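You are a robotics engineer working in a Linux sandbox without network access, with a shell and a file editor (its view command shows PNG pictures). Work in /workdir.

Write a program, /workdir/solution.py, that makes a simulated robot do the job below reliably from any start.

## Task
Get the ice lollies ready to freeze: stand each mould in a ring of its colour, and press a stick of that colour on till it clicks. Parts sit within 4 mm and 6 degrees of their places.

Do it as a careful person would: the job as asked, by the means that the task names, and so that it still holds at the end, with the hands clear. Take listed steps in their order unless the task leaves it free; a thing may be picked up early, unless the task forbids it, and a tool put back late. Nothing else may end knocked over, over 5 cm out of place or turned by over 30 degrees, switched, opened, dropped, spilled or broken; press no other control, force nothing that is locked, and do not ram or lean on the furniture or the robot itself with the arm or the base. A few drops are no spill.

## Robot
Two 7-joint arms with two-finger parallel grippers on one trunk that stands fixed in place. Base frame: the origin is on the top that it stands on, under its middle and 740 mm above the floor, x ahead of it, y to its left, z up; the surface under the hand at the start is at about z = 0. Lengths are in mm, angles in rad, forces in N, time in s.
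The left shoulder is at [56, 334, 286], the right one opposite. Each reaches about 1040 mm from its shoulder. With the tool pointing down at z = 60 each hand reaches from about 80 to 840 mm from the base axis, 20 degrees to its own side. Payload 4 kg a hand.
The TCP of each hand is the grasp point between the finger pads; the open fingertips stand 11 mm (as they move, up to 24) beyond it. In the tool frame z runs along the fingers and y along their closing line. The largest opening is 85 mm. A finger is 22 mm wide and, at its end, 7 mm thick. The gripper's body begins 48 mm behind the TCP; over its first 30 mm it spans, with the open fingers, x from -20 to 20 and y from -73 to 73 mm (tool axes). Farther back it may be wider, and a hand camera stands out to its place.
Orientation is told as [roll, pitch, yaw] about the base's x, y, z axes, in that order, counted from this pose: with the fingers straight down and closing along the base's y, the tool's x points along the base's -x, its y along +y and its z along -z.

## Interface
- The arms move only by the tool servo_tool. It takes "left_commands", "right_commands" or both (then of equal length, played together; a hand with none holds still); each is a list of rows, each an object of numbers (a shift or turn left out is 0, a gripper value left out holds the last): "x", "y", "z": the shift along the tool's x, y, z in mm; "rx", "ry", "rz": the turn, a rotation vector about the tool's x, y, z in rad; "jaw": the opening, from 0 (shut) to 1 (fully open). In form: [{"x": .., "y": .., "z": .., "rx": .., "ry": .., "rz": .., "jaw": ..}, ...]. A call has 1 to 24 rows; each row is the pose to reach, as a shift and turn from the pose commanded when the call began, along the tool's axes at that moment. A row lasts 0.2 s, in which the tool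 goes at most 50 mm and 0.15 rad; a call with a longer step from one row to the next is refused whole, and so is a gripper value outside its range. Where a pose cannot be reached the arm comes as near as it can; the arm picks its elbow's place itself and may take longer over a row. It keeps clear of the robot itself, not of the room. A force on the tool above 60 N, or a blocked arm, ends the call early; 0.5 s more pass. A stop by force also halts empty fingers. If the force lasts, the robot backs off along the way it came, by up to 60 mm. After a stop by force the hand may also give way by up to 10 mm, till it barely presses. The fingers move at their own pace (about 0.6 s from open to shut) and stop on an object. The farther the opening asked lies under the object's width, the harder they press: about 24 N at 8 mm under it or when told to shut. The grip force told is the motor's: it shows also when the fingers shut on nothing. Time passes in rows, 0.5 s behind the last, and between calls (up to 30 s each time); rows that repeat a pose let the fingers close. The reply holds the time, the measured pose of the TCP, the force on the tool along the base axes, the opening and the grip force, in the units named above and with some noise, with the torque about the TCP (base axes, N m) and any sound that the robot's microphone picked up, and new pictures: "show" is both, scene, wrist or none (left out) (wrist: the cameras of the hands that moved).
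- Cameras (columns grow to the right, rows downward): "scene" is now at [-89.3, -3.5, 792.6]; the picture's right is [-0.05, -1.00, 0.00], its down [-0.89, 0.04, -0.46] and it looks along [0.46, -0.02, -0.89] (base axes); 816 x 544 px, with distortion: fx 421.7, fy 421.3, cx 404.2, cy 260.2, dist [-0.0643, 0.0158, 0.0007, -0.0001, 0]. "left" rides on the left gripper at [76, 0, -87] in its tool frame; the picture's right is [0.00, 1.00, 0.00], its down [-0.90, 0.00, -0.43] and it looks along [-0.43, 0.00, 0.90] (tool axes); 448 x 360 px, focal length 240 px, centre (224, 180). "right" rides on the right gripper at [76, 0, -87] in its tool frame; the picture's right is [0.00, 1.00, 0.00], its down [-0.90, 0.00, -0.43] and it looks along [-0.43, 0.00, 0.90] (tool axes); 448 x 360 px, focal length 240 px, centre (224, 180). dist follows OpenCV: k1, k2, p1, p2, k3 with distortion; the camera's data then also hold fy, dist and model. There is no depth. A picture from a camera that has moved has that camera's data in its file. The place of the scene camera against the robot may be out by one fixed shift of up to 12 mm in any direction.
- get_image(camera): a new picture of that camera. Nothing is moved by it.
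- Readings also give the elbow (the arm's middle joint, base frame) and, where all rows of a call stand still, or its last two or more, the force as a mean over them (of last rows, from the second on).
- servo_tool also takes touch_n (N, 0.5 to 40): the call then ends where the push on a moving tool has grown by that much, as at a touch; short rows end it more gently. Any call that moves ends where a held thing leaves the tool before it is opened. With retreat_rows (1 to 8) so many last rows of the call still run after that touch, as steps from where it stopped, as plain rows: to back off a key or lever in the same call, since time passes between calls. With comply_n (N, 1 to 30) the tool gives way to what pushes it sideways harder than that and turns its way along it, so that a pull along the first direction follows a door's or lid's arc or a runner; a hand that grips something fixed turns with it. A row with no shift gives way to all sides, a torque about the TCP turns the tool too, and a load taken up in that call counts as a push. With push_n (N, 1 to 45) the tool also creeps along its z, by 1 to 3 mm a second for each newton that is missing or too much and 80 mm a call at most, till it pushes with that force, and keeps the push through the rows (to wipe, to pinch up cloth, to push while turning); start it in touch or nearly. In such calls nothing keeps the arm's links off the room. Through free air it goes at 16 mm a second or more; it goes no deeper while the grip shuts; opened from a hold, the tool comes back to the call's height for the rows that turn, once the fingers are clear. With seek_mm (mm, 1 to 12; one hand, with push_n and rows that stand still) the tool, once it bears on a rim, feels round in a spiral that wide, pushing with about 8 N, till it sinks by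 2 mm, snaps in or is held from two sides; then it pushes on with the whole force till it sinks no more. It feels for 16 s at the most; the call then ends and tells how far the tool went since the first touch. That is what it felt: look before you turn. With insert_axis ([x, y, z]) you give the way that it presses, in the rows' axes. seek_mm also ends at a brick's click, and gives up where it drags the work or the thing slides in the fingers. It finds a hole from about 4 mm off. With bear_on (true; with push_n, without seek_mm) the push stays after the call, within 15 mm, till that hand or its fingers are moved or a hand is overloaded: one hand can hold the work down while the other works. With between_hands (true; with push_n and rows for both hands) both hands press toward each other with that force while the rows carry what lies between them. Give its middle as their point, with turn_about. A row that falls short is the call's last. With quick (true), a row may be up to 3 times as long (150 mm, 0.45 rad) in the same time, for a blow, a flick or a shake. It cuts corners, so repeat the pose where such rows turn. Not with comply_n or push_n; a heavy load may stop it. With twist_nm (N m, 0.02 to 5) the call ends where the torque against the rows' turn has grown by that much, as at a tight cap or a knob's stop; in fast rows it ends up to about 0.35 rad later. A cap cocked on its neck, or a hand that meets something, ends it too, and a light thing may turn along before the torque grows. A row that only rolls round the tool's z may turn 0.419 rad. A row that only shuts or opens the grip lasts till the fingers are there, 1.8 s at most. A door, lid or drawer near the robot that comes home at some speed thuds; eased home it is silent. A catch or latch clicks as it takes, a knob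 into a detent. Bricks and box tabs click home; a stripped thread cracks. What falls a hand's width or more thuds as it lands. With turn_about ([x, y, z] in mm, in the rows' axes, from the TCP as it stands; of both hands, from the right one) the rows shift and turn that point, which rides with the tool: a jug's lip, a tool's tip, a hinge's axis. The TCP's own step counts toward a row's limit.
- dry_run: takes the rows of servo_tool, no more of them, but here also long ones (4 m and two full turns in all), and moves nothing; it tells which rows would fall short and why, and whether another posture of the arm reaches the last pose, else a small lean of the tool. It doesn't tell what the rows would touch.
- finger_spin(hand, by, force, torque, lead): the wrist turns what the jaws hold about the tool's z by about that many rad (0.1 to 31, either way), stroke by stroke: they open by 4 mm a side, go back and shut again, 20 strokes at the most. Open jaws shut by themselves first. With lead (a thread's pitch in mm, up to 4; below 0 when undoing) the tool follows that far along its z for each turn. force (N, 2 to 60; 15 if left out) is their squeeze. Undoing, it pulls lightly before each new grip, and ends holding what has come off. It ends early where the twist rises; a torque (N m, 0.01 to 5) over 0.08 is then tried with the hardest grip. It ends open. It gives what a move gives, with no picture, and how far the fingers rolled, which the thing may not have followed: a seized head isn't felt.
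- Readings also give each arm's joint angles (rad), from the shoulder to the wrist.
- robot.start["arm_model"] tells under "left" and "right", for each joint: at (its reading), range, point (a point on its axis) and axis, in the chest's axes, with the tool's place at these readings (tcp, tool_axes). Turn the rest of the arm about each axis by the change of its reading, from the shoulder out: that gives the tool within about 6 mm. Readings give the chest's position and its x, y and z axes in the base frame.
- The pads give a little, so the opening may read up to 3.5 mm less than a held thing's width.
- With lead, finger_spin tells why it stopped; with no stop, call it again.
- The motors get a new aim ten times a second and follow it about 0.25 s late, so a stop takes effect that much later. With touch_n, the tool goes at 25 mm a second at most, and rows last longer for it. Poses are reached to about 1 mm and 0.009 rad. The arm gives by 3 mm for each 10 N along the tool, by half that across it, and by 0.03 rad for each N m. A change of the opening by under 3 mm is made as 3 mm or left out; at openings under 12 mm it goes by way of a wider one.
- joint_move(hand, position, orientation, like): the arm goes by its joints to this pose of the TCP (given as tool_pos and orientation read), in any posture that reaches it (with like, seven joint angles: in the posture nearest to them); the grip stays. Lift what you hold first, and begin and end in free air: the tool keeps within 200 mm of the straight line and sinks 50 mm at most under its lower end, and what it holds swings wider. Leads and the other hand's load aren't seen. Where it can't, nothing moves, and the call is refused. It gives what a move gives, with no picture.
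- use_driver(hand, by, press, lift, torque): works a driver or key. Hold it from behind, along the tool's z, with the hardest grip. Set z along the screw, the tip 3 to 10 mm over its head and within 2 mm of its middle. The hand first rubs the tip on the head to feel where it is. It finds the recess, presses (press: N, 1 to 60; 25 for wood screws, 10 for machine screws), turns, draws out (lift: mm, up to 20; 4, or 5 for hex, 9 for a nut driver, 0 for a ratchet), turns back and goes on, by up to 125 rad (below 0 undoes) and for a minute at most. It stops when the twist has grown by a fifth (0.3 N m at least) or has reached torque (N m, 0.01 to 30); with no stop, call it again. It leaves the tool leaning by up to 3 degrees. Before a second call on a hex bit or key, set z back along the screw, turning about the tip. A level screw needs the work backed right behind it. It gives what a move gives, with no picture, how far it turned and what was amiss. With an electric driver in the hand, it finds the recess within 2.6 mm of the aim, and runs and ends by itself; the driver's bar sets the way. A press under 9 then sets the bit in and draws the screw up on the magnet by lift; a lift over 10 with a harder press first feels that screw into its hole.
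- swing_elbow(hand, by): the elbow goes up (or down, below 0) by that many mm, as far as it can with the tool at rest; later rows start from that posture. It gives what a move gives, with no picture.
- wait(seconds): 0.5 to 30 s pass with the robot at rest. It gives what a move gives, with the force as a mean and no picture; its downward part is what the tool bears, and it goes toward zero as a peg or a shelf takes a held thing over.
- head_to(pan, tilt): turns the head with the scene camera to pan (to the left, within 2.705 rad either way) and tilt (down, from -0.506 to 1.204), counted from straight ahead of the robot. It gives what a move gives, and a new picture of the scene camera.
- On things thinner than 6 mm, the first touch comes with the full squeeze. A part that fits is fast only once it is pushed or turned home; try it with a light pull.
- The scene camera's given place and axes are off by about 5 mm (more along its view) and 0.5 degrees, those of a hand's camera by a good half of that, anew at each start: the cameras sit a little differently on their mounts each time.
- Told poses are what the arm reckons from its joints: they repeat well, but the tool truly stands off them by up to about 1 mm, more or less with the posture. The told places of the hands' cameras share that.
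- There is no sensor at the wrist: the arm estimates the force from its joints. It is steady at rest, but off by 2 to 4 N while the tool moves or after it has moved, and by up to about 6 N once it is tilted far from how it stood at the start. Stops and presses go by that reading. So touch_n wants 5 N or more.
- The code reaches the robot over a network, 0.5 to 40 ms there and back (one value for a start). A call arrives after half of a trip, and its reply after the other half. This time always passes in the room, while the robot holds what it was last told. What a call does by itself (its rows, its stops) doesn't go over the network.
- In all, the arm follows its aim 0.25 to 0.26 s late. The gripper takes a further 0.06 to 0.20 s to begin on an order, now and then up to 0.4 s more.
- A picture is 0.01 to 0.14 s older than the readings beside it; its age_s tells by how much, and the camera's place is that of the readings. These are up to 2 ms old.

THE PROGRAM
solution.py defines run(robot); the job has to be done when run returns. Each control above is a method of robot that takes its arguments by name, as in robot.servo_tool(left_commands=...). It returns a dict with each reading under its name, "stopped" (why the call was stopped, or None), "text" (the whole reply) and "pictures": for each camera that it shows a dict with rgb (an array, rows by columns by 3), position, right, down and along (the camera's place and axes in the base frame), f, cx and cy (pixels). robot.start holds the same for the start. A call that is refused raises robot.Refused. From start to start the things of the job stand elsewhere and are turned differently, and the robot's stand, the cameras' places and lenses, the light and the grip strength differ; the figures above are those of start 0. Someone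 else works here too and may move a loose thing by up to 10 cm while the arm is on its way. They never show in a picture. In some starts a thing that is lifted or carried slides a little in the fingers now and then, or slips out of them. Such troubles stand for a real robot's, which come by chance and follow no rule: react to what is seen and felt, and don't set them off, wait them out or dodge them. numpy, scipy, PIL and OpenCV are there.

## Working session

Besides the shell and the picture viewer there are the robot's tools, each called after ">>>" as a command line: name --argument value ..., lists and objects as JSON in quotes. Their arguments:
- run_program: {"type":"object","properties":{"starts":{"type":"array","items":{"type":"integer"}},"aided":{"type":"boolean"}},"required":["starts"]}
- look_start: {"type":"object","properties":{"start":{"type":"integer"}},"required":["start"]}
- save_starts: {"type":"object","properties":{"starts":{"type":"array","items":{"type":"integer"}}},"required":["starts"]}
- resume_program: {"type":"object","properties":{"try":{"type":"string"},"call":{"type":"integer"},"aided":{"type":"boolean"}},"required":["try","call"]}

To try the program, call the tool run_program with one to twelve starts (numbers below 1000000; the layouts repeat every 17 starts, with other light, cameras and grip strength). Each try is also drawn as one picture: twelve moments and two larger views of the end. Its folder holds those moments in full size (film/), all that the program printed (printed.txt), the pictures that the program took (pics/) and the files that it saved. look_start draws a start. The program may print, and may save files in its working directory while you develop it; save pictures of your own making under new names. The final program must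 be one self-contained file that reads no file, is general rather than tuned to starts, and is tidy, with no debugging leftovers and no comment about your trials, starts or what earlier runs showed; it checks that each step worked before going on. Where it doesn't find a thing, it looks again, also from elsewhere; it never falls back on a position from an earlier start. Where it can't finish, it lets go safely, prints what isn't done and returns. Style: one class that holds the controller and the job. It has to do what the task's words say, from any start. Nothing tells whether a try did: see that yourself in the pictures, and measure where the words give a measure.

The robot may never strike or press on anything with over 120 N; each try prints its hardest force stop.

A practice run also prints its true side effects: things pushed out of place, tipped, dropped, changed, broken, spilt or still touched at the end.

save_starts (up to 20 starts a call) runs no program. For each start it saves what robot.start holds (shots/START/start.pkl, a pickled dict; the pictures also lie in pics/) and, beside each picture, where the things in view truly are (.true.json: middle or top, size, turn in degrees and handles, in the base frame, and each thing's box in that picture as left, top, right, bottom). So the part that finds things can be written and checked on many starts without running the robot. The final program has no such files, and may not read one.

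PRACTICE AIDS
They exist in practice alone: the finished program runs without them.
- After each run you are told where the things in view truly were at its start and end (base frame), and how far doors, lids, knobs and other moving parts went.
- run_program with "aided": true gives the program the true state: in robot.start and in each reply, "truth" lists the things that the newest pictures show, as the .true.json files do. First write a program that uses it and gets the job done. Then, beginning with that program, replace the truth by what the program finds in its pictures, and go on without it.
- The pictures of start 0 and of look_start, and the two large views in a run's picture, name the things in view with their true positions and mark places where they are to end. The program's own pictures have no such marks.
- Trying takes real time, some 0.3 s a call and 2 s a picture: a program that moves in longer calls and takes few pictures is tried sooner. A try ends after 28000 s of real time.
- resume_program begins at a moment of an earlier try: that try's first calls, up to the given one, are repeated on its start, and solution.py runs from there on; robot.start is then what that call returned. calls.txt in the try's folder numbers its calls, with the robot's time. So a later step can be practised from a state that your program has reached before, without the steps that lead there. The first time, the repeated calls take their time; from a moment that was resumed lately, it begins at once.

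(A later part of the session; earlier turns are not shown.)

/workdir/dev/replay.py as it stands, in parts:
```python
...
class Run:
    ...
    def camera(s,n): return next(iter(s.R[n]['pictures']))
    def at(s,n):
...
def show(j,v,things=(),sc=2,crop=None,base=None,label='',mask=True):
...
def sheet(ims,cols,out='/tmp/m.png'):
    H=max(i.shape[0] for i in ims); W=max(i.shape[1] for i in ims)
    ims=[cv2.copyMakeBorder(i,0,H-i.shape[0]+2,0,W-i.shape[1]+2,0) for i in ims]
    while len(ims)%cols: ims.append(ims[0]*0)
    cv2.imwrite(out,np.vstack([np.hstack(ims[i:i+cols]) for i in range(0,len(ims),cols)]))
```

```bash
cd /workdir; cat dev/harness.py dev/replay.py dev/build.sh dev/brief.sh dev/full.sh dev/slides.py; cat dev/fake.py dev/test_shots.py; ls shots | head -100 | tr '\n' ' '; ls shots/0 shots/0/pics
```

```text
# ======================================================================= debug harness (never in the final file)
import pickle, time, traceback, functools


def _true_pose(t):
    c = np.array(t['centre']); tilt = np.radians(t['tilt']); yaw = np.radians(t['yaw'])
    u = np.array([-np.cos(yaw) * np.sin(tilt), -np.sin(yaw) * np.sin(tilt), np.cos(tilt)])
    return (c + u * (40 if 'mould' in t['name'] else 11.5)), u


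def _f(v, n=1):
    return '[' + ' '.join(('%.' + str(n) + 'f') % x for x in np.ravel(v)) + ']'


CHEAT = True


class Spy:
    def __init__(s, robot):
        s.robot = robot; s.start = robot.start; s.Refused = robot.Refused; s.n = 0; s.log = []; s.truth = robot.start.get('truth'); s.pics = 0; s.t = 0

    def __getattr__(s, name):
        def call(**k):
            s.n += 1
            try:
                r = getattr(s.robot, name)(**k)
            except s.Refused as e:
                print('    #%d %s REFUSED %s' % (s.n, name, e), k.get('hand'), _f(k.get('position', [])), _f(k.get('like', []), 2)); s.log.append((s.n, name, k, {'refused': str(e), 'pictures': {}})); raise
            if r.get('truth'): s.truth = r['truth']
            s.t = r.get('t', s.t)
            s.log.append((s.n, name, k, {**r, 'pictures': {c: {a: b for a, b in p.items() if a != 'rgb'} for c, p in r.get('pictures', {}).items()}}))
            extra = [l for l in r['text'].splitlines() if l.startswith(('heard', 'seek', 'note', 'went'))]
            if name == 'get_image':
                s.pics += 1
            elif r.get('stopped') or extra or k.get('touch_n') or k.get('push_n') or any('jaw' in row for h in HANDS for row in k.get(h + '_commands', [])):
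                h = k.get('hand') or ('left' if 'left_commands' in k else 'right')
                print('    #%d t%.0f %s %s %s p%s F%s gap %.1f/%.0f %s %s' % (s.n, s.t, name, h[0], {a: b for a, b in k.items() if 'commands' not in a and a not in ('like', 'position', 'orientation', 'hand')},
                      _f(r[h + '_tool_pos']), _f(r[h + '_ft_force']), r[h + '_finger_gap'], r[h + '_grasp_force'], (r.get('stopped') or '')[:110], extra or ''))
            return r
        return call


class Debug(LollyJob):
    def vs(s, thing, p=None):
        T = [t for t in s.robot.truth or [] if t['name'] == thing.colour + ' lolly ' + thing.kind]
        p = thing.p if p is None else p
        if not T: return ''
        tp, tu = min(map(_true_pose, T), key=lambda x: np.linalg.norm(x[0] - p))
        return 'ERR %s %.1fdeg' % (_f(p - tp), np.degrees(np.arccos(min(1, tu @ thing.u))))

    def desc(s, t):
        return '%s %s p%s u%s q%.2f g%.1f f%d %s' % (t.colour, t.kind, _f(t.p, 0), _f(t.u, 2), t.quality, t.grain, t.failures, s.vs(t))

    def stand_vs(s):
        T = [t for t in s.robot.truth or [] if t['name'] == 'lolly stand']
        if not T or s.stand is None: return ''
        return 'standERR %s %.1f' % (_f(s.stand[:2] - T[0]['centre'][:2]), (np.degrees(s.stand[2]) - T[0]['yaw'] + 90) % 180 - 90)

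    def take_view(s, camera):
        v = super().take_view(camera)
        s.robot.log[-1][3].update(state={a: b for a, b in s.state.items() if a not in ('pictures', 'truth')}, correction=s.correction[camera].copy(), stand=None if s.stand is None else s.stand.copy(), holder=s.holder, leaflet=s.leaflet, wall=s.wall, ring_colours=s.ring_colours,
                                  things=[{a: b for a, b in vars(t).items() if a != 'view'} for t in s.things], balance=s.balance)
        return v

    def attempt(s, step, *a):
        print('== #%d t%.0f %s' % (s.robot.n, s.robot.t, step.__name__), [x for x in a if isinstance(x, str)] or '')
        return super().attempt(step, *a)

    def fit_mount(s, views, *a):
        ok = super().fit_mount(views, *a); c = s.correction[views[0].camera]
        print('  mount', views[0].camera, ok, _f(c[:3]), _f(c[3:] * 1000), 'stand', _f(s.stand, 2), s.stand_vs())
        return ok

    def get_bearings(s):
        super().get_bearings()
        print('  holder', s.holder, 'leaflet', s.leaflet, 'wall', s.wall, s.ring_colours)
        for t in s.things: print('  ', s.desc(t))

    def look(s, camera):
        before = list(s.things); old = s.stand.copy()
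        v = super().look(camera)
        for t in s.things:
            if not any(t is o for o in before) and before: print('  #%d %s NEW' % (s.robot.n, camera), s.desc(t))
        for t in before:
            if not any(t is o for o in s.things): print('  #%d %s GONE' % (s.robot.n, camera), s.desc(t))
        if np.linalg.norm(s.stand[:2] - old[:2]) > 1.5: print('  #%d %s stand moved %s' % (s.robot.n, camera, _f(s.stand - old, 2)), s.stand_vs())
        return v

    def take(s, pick):
        g = pick.grip
        print('  pick', pick.hand, g.part, 'b%.0f gap %.0f roll %.2f cl %.1f cost %.1f' % (np.degrees(np.arctan2(g.u[0], -g.u[2])), pick.gap, pick.R[2, 1], pick.clearance, pick.cost), s.desc(pick.thing))
        super().take(pick)

    def aim(s, visit, p, u, grip, ignore, *a, **k):
        if s.load:
            m = s.seated('mould', visit.ring) if hasattr(visit, 'ring') else None
            print('  #%d aim ring %s goal%s seat%s' % (s.robot.n, getattr(visit, 'ring', None), _f(p), _f(p - s.seat(visit.ring))), s.vs(m, p) if m else '', s.stand_vs())
        else:
            print('  #%d aim' % s.robot.n, s.desc(ignore))
        return super().aim(visit, p, u, grip, ignore, *a, **k)

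    def refit_grip(s, view):
        g = s.load.grip; p0, u0 = g.p.copy(), g.u.copy(); t = s.load.thing; before = s.vs(t)
        s.robot.log[-1][3]['load'] = dict(kind=t.kind, colour=t.colour, p=p0, u=u0, part=g.part, hand=s.load.hand)
        T = [x for x in s.robot.truth or [] if x['name'] == t.colour + ' lolly ' + t.kind]
        if CHEAT and T:
            tp, tu = min(map(_true_pose, T), key=lambda x: np.linalg.norm(x[0] - t.p)); p, R = s.pose(s.load.hand); r = 'true'
            print('  #%d inhand true-est dp%s du%s' % (s.robot.n, _f((tp - p) @ R - g.p), _f(np.degrees(tu @ R - g.u))))
            if np.linalg.norm(((tp - p) @ R - g.p)[[0, 2]]) > 2.2 or tu @ t.u < np.cos(0.04):
                g.p, g.u = (tp - p) @ R * [1, 0, 1], s.unit(tu @ R * [1, 0, 1])
            return r
        r = super().refit_grip(view)
        if s.load:
            print('  #%d grip %s dp%s du %.1fdeg  before %s after %s' % (s.robot.n, r, _f(g.p - p0), np.degrees(np.arctan2(g.u[0], -g.u[2]) - np.arctan2(u0[0], -u0[2])), before, s.vs(t)))
        return r


def run(robot):
    spy = Spy(robot); t0 = time.time()
    try:
        Debug(spy).run()
    except Exception:
        print(traceback.format_exc())
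    print('END t %.0f calls %d pics %d real %.0f cpu %.0f' % (spy.t, spy.n, spy.pics, time.time() - t0, time.process_time()))
    pickle.dump([(0, 'start', {}, {**robot.start, 'pictures': {c: {a: b for a, b in p.items() if a != 'rgb'} for c, p in robot.start['pictures'].items()}})] + spy.log, open('log.pkl', 'wb'))
"""Rebuild the job's state at a picture of a logged run."""
import sys; sys.path.insert(0,'dev')
from core import *; import pickle, glob, os, copy
from test_shots import true_pose
class Run:
    def __init__(s,d):
        s.d=d=d if d.startswith('runs') else 'runs/'+d
        s.L=pickle.load(open(d+'/log.pkl','rb')); s.start=s.L[0][3]
        for c in s.start['pictures']: s.start['pictures'][c]['rgb']=cv2.imread(f'{d}/pics/000_{c}.png')[:,:,::-1]
        files=sorted(f for f in glob.glob(d+'/pics/*.png') if not os.path.basename(f).startswith('000'))
        files.sort(key=lambda f:int(os.path.basename(f).split('_')[0]))
        shots=[(n,c) for n,name,k,r in s.L[1:] for c in r['pictures']]
        assert len(files)==len(shots),(len(files),len(shots))
        s.file={n:f for (n,c),f in zip(shots,files)}; s.R={n:r for n,_,_,r in s.L}; s.K={n:(name,k) for n,name,k,r in s.L}
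        s.j=LollyJob(SimpleNamespace(start=s.start))
        s.views=[n for n in s.file if 'state' in s.R[n]]
    def camera(s,n): return next(iter(s.R[n]['pictures']))
    def at(s,n):
        r=s.R[n]; j=s.j; c=s.camera(n); j.state=r['state']
        for k in('stand','holder','leaflet','wall','ring_colours'): setattr(j,k,copy.deepcopy(r[k]))
        j.correction[c]=r['correction']; j.things=[SimpleNamespace(**{'view':None,**copy.deepcopy(t)}) for t in r['things']]; j.load=None
        if 'load' in r:
            l=r['load']; p,R=j.pose(l['hand'])
            t=min(j.things,key=lambda t:np.linalg.norm(t.p-p-R@l['p']))
            j.load=SimpleNamespace(hand=l['hand'],thing=t,grip=SimpleNamespace(p=l['p'].copy(),u=l['u'].copy(),part=l['part']))
        pic=dict(r['pictures'][c],rgb=np.ascontiguousarray(cv2.imread(s.file[n])[:,:,::-1]))
        return j,j.make_view(c,pic),r.get('truth')
def show(j,v,things=(),sc=2,crop=None,base=None,label='',mask=True):
    im=(v.rgb[:,:,::-1] if base is None else np.dstack([base*255]*3) if base.ndim==2 else base).clip(0,255).astype(np.uint8).copy()
    if mask: im[v.robot]=im[v.robot]*0.6+np.array([100,0,0])
    im=cv2.resize(im,None,fx=sc,fy=sc,interpolation=cv2.INTER_CUBIC)
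    for k,t in enumerate(things):
        P=t if isinstance(t,np.ndarray) else (lambda o:o[0][o[2]])(j.outline(v,OPAQUE[t.kind],t.p,t.u,2.))
        for x,y in j.project(v,P):
            if 0<=x<v.shape[1] and 0<=y<v.shape[0]: cv2.circle(im,(int(sc*(x+.5)),int(sc*(y+.5))),1,[(0,0,255),(255,255,0),(255,0,255)][k%3],-1)
    if crop is not None:
        c,w=crop; x,y=(j.project(v,c)*sc).astype(int); w=int(w*sc)
        im=cv2.copyMakeBorder(im,2*w,2*w,2*w,2*w,0); x=int(np.clip(x,-w,v.shape[1]*sc+w)); y=int(np.clip(y,-w,v.shape[0]*sc+w)); im=im[y+w:y+3*w,x+w:x+3*w].copy()
    cv2.putText(im,label,(3,13),0,.45,(0,0,0),3); cv2.putText(im,label,(3,13),0,.45,(255,255,255),1)
    return im
def sheet(ims,cols,out='/tmp/m.png'):
    H=max(i.shape[0] for i in ims); W=max(i.shape[1] for i in ims)
    ims=[cv2.copyMakeBorder(i,0,H-i.shape[0]+2,0,W-i.shape[1]+2,0) for i in ims]
    while len(ims)%cols: ims.append(ims[0]*0)
    cv2.imwrite(out,np.vstack([np.hstack(ims[i:i+cols]) for i in range(0,len(ims),cols)]))
#!/bin/bash
cd /workdir; cat src/*.py > dev/core.py
if [ "$1" = final ]; then cp dev/core.py solution.py; elif [ "$1" = debug ]; then cat dev/core.py dev/harness.py > solution.py; fi
#!/bin/bash
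# brief.sh rundir : troubles only
grep -E "^[a-z_]+: |^Not done|^END|Traceback|Error|left the tool|thud|REFUSED|NEW|GONE|inhand true-est dp\[[-0-9.]+ -?[01]\.[0-9] -?([4-9]|[1-9][0-9])\." $1/printed.txt | cut -c1-${2:-170}
#!/bin/bash
# full.sh rundir from to
sed 's/stopped in row \([0-9]*\) (.* hand): the force on the tool changed by as much as was asked.*commanded pose n[a-z ]* /STOP\1 /' $1/printed.txt | awk -v a=$2 -v b=$3 '{if (match($0,/#[0-9]+/)) n=substr($0,RSTART+1,RLENGTH-1)+0; if (n>=a && n<=b) print}' | cut -c1-200
import sys; sys.path.insert(0,'dev')
from replay import *
np.set_printoptions(suppress=True,linewidth=200)
for d in sys.argv[1:]:
    r=Run(d); j=r.j; last=None; prev=None
    for n in sorted(r.R):
        if n and any('jaw' in row for k in r.K[n][1].values() if isinstance(k,list) for row in k if isinstance(row,dict)): last=None
        if n not in r.views: continue
        l=r.R[n].get('load')
        if not l: continue
        j.state=r.R[n]['state']; p,R=j.pose(l['hand'])
        T=[t for t in r.R[n]['truth'] if t['name']==l['colour']+' lolly '+l['kind']]
        if not T: continue
        t=min(T,key=lambda t:np.linalg.norm(t['centre']-p)); c=(t['centre']-p)@R
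        if last is None: last=(l['p']-l['u']*(40 if l['kind']=='mould' else 11.5),l['u'])
        e=c-last[0]; dt=t['tilt']-np.degrees(np.arccos(np.clip((R@last[1])[2],-1,1)))
        if np.linalg.norm(e)>3 or abs(dt)>4: print(d,n,l['part'],round(np.degrees(np.arctan2(last[1][0],-last[1][2]))),'tool',e.round(1),'world',(R@e).round(1),'dtilt %.0f'%dt,'tilt',t['tilt'])
"""Kinematic stand-in for the robot, with the true things, to test planning alone."""
import sys; sys.path.insert(0,'dev')
from core import *; import pickle, time, copy
from colstat import truth
from test_shots import true_pose
class Refused(Exception): pass
class Fake:
    Refused=Refused
    def __init__(s,start): s.start=start; s.j=None; s.q={h:np.array(start[h+'_joint angles']) for h in HANDS}; s.gap={h:85. for h in HANDS}; s.t=0; s.hops=0
    def reply(s,**k):
        r={'stopped':None,'text':'heard: snap','t':s.t}
        for h in HANDS:
            p,R=s.j.forward(s.j.arms[h],s.q[h][None])[:2]
            r[h+'_tool_pos']=p[0]; r[h+'_orientation']=Rotation.from_matrix(R[0]@TOOL_DOWN).as_euler('xyz'); r[h+'_joint angles']=s.q[h]; r[h+'_finger_gap']=s.gap[h]; r[h+'_grasp_force']=0
        r.update(k); return r
    def joint_move(s,hand,position,orientation,like):
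        s.t+=.5+3*np.abs(s.q[hand]-like).max(); s.q[hand]=np.array(like); s.hops+=1; return s.reply()
    def servo_tool(s,touch_n=None,**k):
        (key,rows),=k.items(); h=key.split('_')[0]; arm=s.j.arms[h]
        p,R=(a[0] for a in s.j.forward(arm,s.q[h][None])[:2]); s.t+=.5+.2*len(rows)
        for r in rows:
            if 'jaw' in r: s.gap[h]={28:38.,0:GRIP_WIDTH[s.j.part]}.get(round(r['jaw']*85),r['jaw']*85); continue
            q,ok=s.j.follow(arm,s.q[h][None],(p+R@[r['x'],r['y'],r['z']])[None],(R@s.j.turn([r['rx'],r['ry'],r['rz']]))[None],4)
            if ok[0]: s.q[h]=q[0]
        return s.reply()
class Job(LollyJob):
    verbose=False
    def look(s,c):
        v=object()
        for t in s.things: t.view=v
        return v
    def take_view(s,c): return None
    def refit_grip(s,v): pass
    def mouth(s,v,ring): return s.seat(ring)
    def plan_view(s,*a):
        if not s.things: return super().plan_view(*a)
        ok=(s.cells[:,0]>-60)&(np.abs(s.cells[:,1])<600)&(s.before_wall(s.cells)>0)
        return np.where(ok,-1,1).reshape(PLAN_CELLS).astype(np.float32)
    def set_down(s,v):
        s.relaid+=1
        if s.verbose: print('  ',s.note,'-> laid at',v.p.round(),'cost %.1f'%v.cost)
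        super().set_down(v)
    relaid=0; part='handle'; least=9
    def search(s): s.nsearch+=1
    def take(s,pick):
        s.part=pick.grip.part
        s.note='%s %s %s %s b%d gap %.0f roll %.2f cl %.1f cost %.1f'%(pick.hand[0],pick.thing.colour,s.part,pick.thing.p.round(),round(np.degrees(np.arctan2(pick.grip.u[0],-pick.grip.u[2]))),pick.gap,pick.R[2,1],pick.clearance,pick.cost); s.least=min(s.least,pick.clearance); s.worst=max(s.worst,pick.cost)
        super().take(pick)
    def insert_mould(s,pl):
        s.worst=max(s.worst,pl.cost)
        if s.verbose: print('  ',s.note,'-> ring',pl.ring,'cost %.1f'%pl.cost,'t %.0f'%s.robot.t,'cpu %.0f'%(time.time()-s.t0))
        super().insert_mould(pl)
    def insert_stick(s,pl): s.insert_mould(pl); s.load.thing.clicked=True
def setup(i):
    s=pickle.load(open(f'shots/{i}/start.pkl','rb')); f=Fake(s); j=Job(f); f.j=j; j.nsearch=0; j.worst=0; j.t0=time.time()
    v=j.make_view('scene',s['pictures']['scene']); j.find_leaflet(v); j.stand=j.find_stand([v]); j.read_ring_colours(v)
    T={}
    for k in range(i%17,77,17):
        for t in truth(k): T[(t['name'],tuple(t['centre']))]=t
    for t in T.values():
        n=t['name']; c=t['centre']
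        if n=='lolly stand': y=np.radians(t['yaw']); j.stand=np.array([c[0],c[1],y+np.pi*round((j.stand[2]-y)/np.pi)])
        elif n=='stick holder': j.holder=np.array([c[0],c[1],np.radians(t['yaw'])])
        elif n[-5:] in KINDS:
            p,u=true_pose(t)
            if not any(np.linalg.norm(p-o.p)<15 for o in j.things): j.things.append(SimpleNamespace(kind=n[-5:],colour=n.split()[0],p=p,u=u,ring=None,clicked=False,failures=0,grain=1,quality=1,view=None))
    return j
def play(j,tag):
    for h in HANDS: j.attempt(j.park,h)
    j.work()
    for h in HANDS: j.attempt(j.park,h)
    print(tag,'n',len(j.things),'undone',j.undone(),[(t.kind,t.p.round(),t.u.round(2)) for t in j.loose()],'relaid',j.relaid,'least %.2f'%j.least,'sim %.0f hops %d worst %.0f cpu %.0f'%(j.robot.t,j.robot.hops,j.worst,time.time()-j.t0),flush=True)
if __name__=='__main__':
    Job.verbose='-v' in sys.argv
    for i in [int(a) for a in sys.argv[1:] if a!='-v']: play(setup(i),i)
import sys; sys.path.insert(0,'dev')
from core import *; import pickle, time
from colstat import truth
def true_pose(t):
    c=np.array(t['centre']); tilt=np.radians(t['tilt']); yaw=np.radians(t['yaw'])
    u=np.array([-np.cos(yaw)*np.sin(tilt),-np.sin(yaw)*np.sin(tilt),np.cos(tilt)])
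    return (c+u*(40 if 'mould' in t['name'] else 11.5)),u
def draw(j,v,things):
    im=v.rgb[:,:,::-1].astype(np.uint8).copy(); im[v.robot]=im[v.robot]*0.6+np.array([100,0,0])
    im=cv2.resize(im,None,fx=2,fy=2,interpolation=cv2.INTER_CUBIC)
    def pts(P,col):
        for x,y in j.project(v,P.reshape(-1,3)):
            if 0<=x<v.shape[1] and 0<=y<v.shape[0]: cv2.circle(im,(int(2*x+1),int(2*y+1)),1,col,-1)
    def box(b,col):
        c,A,h=b; t=np.linspace(-1,1,40)
        for k in range(3):
            for a in(-1,1):
                for bb in(-1,1):
                    L=np.zeros((40,3)); L[:,k]=t; L[:,(k+1)%3]=a; L[:,(k+2)%3]=bb; pts(c+(L*h)@A.T,col)
    for t in things:
        P,N,o=j.outline(v,OPAQUE[t.kind],t.p,t.u,2.); pts(P[o],(0,0,255))
        x,y=j.project(v,t.p); cv2.putText(im,'%s %.2f'%(t.kind[0],getattr(t,'quality',0)),(int(2*x+20),int(2*y-20)),0,.5,(0,0,0),1)
    if j.stand is not None: pts(j.outline(v,OPAQUE['ring'],j.ring_centres(j.stand),np.tile(UP,(6,1)))[0],(255,0,0))
    if j.holder is not None: box(j.box(j.holder,HOLDER_SIZE),(255,0,0))
    if j.leaflet is not None: box(j.leaflet_box(),(255,0,255))
    if j.wall is not None: pts(np.array([*j.wall[:2],0])+np.linspace(-900,900,200)[:,None]*j.heading(j.wall[2]+np.pi/2),(0,0,255))
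    return im
if __name__=='__main__':
  for i in map(int,sys.argv[1:]):
    t0=time.time(); s=pickle.load(open(f'shots/{i}/start.pkl','rb')); j=LollyJob(SimpleNamespace(start=s)); T=truth(i); N={t['name']:t for t in T}
    V=[j.make_view(c,s['pictures'][c]) for c in('scene','left','right')]
    j.find_leaflet(V[0]); ok=j.find_stand(V[:1]); hs=j.find_holder(V); t1=time.time()
    lf=N['leaflet']; a=np.radians(lf['yaw']+90); e=np.array(lf['centre'][:2])-96.5*np.array([np.cos(a),np.sin(a)])
    ang=lambda a,b,m:((np.degrees(a)-b+m/2)%m-m/2)
    out='%d leaf %s %.0f wall %.0f@%.0f stand %s %.0f holder %s %.0f %.2f'%(i,(j.leaflet[:2]-e).round(),ang(j.leaflet[2],lf['yaw']+90,360),j.wall[:2]@j.heading(j.wall[2])[:2],np.degrees(j.wall[2]),(j.stand[:2]-N['lolly stand']['centre'][:2]).round(),ang(j.stand[2],N['lolly stand']['yaw'],180),None if j.holder is None else (j.holder[:2]-N['stick holder']['centre'][:2]).round(),0 if j.holder is None else ang(j.holder[2],N['stick holder']['yaw'],180),hs)
    ims=[]; hit=set()
    for v in V:
        j.mark_known(v); j.stand,_=j.fit(lambda x:j.ring_outlines(v,x),j.stand,(10,10,.1),12); j.mark_known(v)
        F=j.detect(v); ims.append(draw(j,v,F)); out+=' | %s %d'%(v.camera[0],len(F))
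        for f in F:
            c=[(np.linalg.norm(true_pose(t)[0]-f.p),np.degrees(np.arccos(min(1,true_pose(t)[1]@f.u))),k) for k,t in enumerate(T) if t['name']==f.colour+' lolly '+f.kind]
            d,an,k=min(c) if c else (999,0,0)
            if d>30 or an>12: out+=' BAD(%s %s %s d%.0f a%.0f q%.2f s%.2f)'%(f.colour,f.kind,f.p.round(),d,an,f.quality,f.sight)
            else: hit.add(k)
    out+=' miss '+','.join(t['name'][0]+t['name'][-5:]+str([int(x) for x in t['centre'][:2]]) for k,t in enumerate(T) if k not in hit and t['name'][-5:] in('mould','stick'))
    print(out,'t %.1f %.1f'%(t1-t0,time.time()-t1),flush=True)
    cv2.imwrite(f'/tmp/det{i}.png',ims[0]); cv2.imwrite(f'/tmp/detw{i}.png',np.hstack(ims[1:]))
0 1 10 11 12 13 14 15 16 17 18 19 2 20 21 22 23 24 25 26 27 28 29 3 30 31 32 33 34 35 36 37 38 39 4 40 41 42 43 44 45 46 47 48 49 5 50 51 52 53 54 55 56 57 58 59 6 60 61 62 63 64 65 66 67 68 69 7 70 71 72 73 74 75 76 8 9 shots/0:
pics
start.pkl

shots/0/pics:
000_left.json
000_left.png
000_left.true.json
000_right.json
000_right.png
000_right.true.json
000_scene.json
000_scene.png
000_scene.true.json
```

View /workdir/start0/pics/000_scene.png

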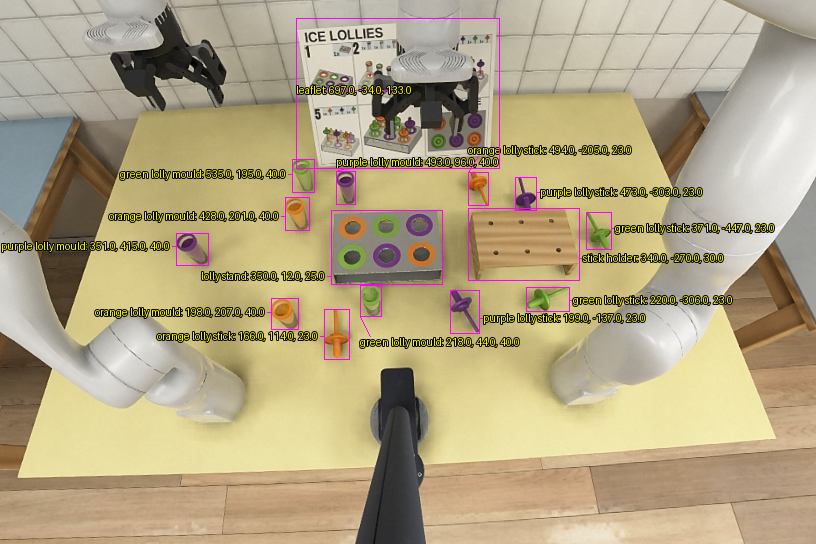

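```bash
cd /workdir; ls runs/009_start1 | head; cat > /tmp/a.py <<'E'
import sys; sys.path.insert(0,'dev')
from replay import *
r=Run('009_start1')
print([(n,r.camera(n)[0],'L' if 'load' in r.R[n] else '') for n in r.views])
ims=[]
for n in [n for n in r.views if r.camera(n)!='scene'][6:][::6][:12]:
    j,v,T=r.at(n); ims.append(show(j,v,(),1,label=str(n),mask=False))
sheet(ims,4)
E
python3 /tmp/a.py; cat shots/0/pics/000_scene.true.json | head -60
```

```text
calls.txt
film
film.png
log.pkl
pics
printed.txt
solution.py
[(2, 'l', ''), (4, 'l', ''), (6, 'l', ''), (9, 'r', ''), (11, 'r', ''), (13, 'r', ''), (16, 's', ''), (17, 's', ''), (19, 'r', ''), (20, 's', ''), (23, 'l', ''), (26, 'l', ''), (31, 'l', 'L'), (33, 'l', 'L'), (36, 'l', 'L'), (42, 's', ''), (45, 'l', ''), (48, 'l', ''), (53, 'l', 'L'), (55, 'l', 'L'), (58, 'l', 'L'), (64, 's', ''), (67, 'l', ''), (70, 'l', ''), (75, 'l', 'L'), (77, 'l', 'L'), (80, 'l', 'L'), (86, 's', ''), (89, 'l', ''), (92, 'l', ''), (97, 'r', ''), (100, 'r', ''), (105, 'r', 'L'), (107, 'r', 'L'), (110, 'r', 'L'), (116, 's', ''), (119, 'r', ''), (122, 'r', ''), (127, 'r', 'L'), (129, 'r', 'L'), (132, 'r', 'L'), (138, 's', ''), (141, 'l', ''), (144, 'l', ''), (149, 'l', 'L'), (152, 'l', 'L'), (155, 'l', 'L'), (161, 's', ''), (164, 'r', ''), (167, 'r', ''), (170, 'r', ''), (173, 'r', ''), (178, 'r', 'L'), (183, 'r', 'L'), (186, 'r', 'L'), (191, 's', ''), (196, 'l', ''), (199, 'l', ''), (203, 'r', ''), (206, 'r', ''), (210, 'r', ''), (213, 'r', ''), (216, 'r', ''), (219, 'r', ''), (222, 'l', ''), (225, 'l', ''), (230, 'l', ''), (233, 'l', ''), (236, 'l', ''), (241, 'l', 'L'), (244, 'l', 'L'), (247, 'l', 'L'), (252, 's', ''), (255, 'r', ''), (258, 'r', ''), (263, 'r', 'L'), (264, 'r', 'L'), (265, 's', ''), (276, 'r', ''), (279, 'r', ''), (284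, 'r', 'L'), (288, 'r', 'L'), (291, 'r', 'L'), (297, 's', ''), (301, 'r', ''), (304, 'r', ''), (309, 'r', 'L'), (312, 'r', 'L'), (313, 'r', 'L'), (315, 'r', 'L'), (318, 'r', 'L'), (323, 's', ''), (330, 'l', ''), (333, 'l', ''), (338, 'l', 'L'), (339, 's', ''), (348, 'r', ''), (351, 'r', ''), (353, 'r', ''), (354, 's', ''), (359, 'r', ''), (362, 'r', ''), (365, 'r', ''), (368, 'r', ''), (371, 'r', ''), (374, 'r', ''), (378, 'l', ''), (381, 'l', ''), (386, 'l', 'L'), (388, 'l', 'L'), (391, 'l', 'L'), (396, 's', ''), (401, 'l', ''), (404, 'l', ''), (409, 'l', 'L'), (411, 'l', 'L'), (414, 'l', 'L'), (419, 's', ''), (421, 'l', '')]
{"time_s": 0.0, "things": [{"name": "lolly stand", "centre": [350.0, 12.0, 25.0], "size": [220.0, 144.0, 50.0], "yaw": -90.0, "tilt": 0, "foot_top_z": [0.0, 50.0], "box": [331, 210, 442, 284]}, {"name": "green lolly mould", "centre": [535.0, 195.0, 40.0], "size": [39.0, 39.0, 80.0], "yaw": 37.0, "tilt": 0, "foot_top_z": [0.0, 80.0], "box": [292, 159, 314, 192]}, {"name": "purple lolly mould", "centre": [351.0, 415.0, 40.0], "size": [39.0, 39.0, 80.0], "yaw": 127.0, "tilt": 0, "foot_top_z": [0.0, 80.0], "box": [176, 233, 208, 265]}, {"name": "orange lolly mould", "centre": [428.0, 201.0, 40.0], "size": [39.0, 39.0, 80.0], "yaw": -106.0, "tilt": 0, "foot_top_z": [0.0, 80.0], "box": [285, 197, 309, 230]}, {"name": "orange lolly mould", "centre": [198.0, 207.0, 40.0], "size": [39.0, 39.0, 80.0], "yaw": -14.0, "tilt": 0, "foot_top_z": [0.0, 80.0], "box": [271, 298, 298, 329]}, {"name": "green lolly mould", "centre": [218.0, 44.0, 40.0], "size": [39.0, 39.0, 80.0], "yaw": -37.0, "tilt": 0, "foot_top_z": [0.0, 80.0], "box": [360, 285, 381, 316]}, {"name": "purple lolly mould", "centre": [493.0, 96.0, 40.0], "size": [39.0, 39.0, 80.0], "yaw": 120.0, "tilt":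 0, "foot_top_z": [0.0, 80.0], "box": [336, 171, 355, 204]}, {"name": "green lolly stick", "centre": [220.0, -306.0, 23.0], "size": [46.0, 46.0, 97.0], "yaw": -69.0, "tilt": 90, "foot_top_z": [0.0, 46.0], "box": [526, 287, 569, 311]}, {"name": "purple lolly stick", "centre": [473.0, -303.0, 23.0], "size": [46.0, 46.0, 97.0], "yaw": 2.0, "tilt": 90, "foot_top_z": [0.0, 46.0], "box": [515, 177, 536, 210]}, {"name": "orange lolly stick", "centre": [166.0, 114.0, 23.0], "size": [46.0, 46.0, 97.0], "yaw": 4.0, "tilt": 90, "foot_top_z": [0.0, 46.0], "box": [324, 309, 349, 359]}, {"name": "orange lolly stick", "centre": [494.0, -205.0, 23.0], "size": [46.0, 46.0, 97.0], "yaw": -167.0, "tilt": 90, "foot_top_z": [0.0, 46.0], "box": [468, 172, 488, 205]}, {"name": "green lolly stick", "centre": [371.0, -447.0, 23.0], "size": [46.0, 46.0, 97.0], "yaw": 13.0, "tilt": 90, "foot_top_z": [0.0, 46.0], "box": [586, 212, 611, 249]}, {"name": "purple lolly stick", "centre": [199.0, -137.0, 23.0], "size": [46.0, 46.0, 97.0], "yaw": -156.0, "tilt": 90, "foot_top_z": [0.0, 46.0], "box": [450, 290, 479, 333]}, {"name": "stick holder", "centre": [340.0, -270.0, 30.0], "size": [200.0, 130.0, 60.0], "yaw": -90.0, "tilt": 0, "foot_top_z": [0.0, 60.0], "box": [468, 208, 579, 280]}, {"name": "leaflet", "centre": [697.0, -34.0, 133.0], "size": [420.0, 193.0, 265.0], "yaw": -88.0, "tilt": 0, "foot_top_z": [0.0, 265.0], "box": [296, 18, 499, 168]}]}
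```

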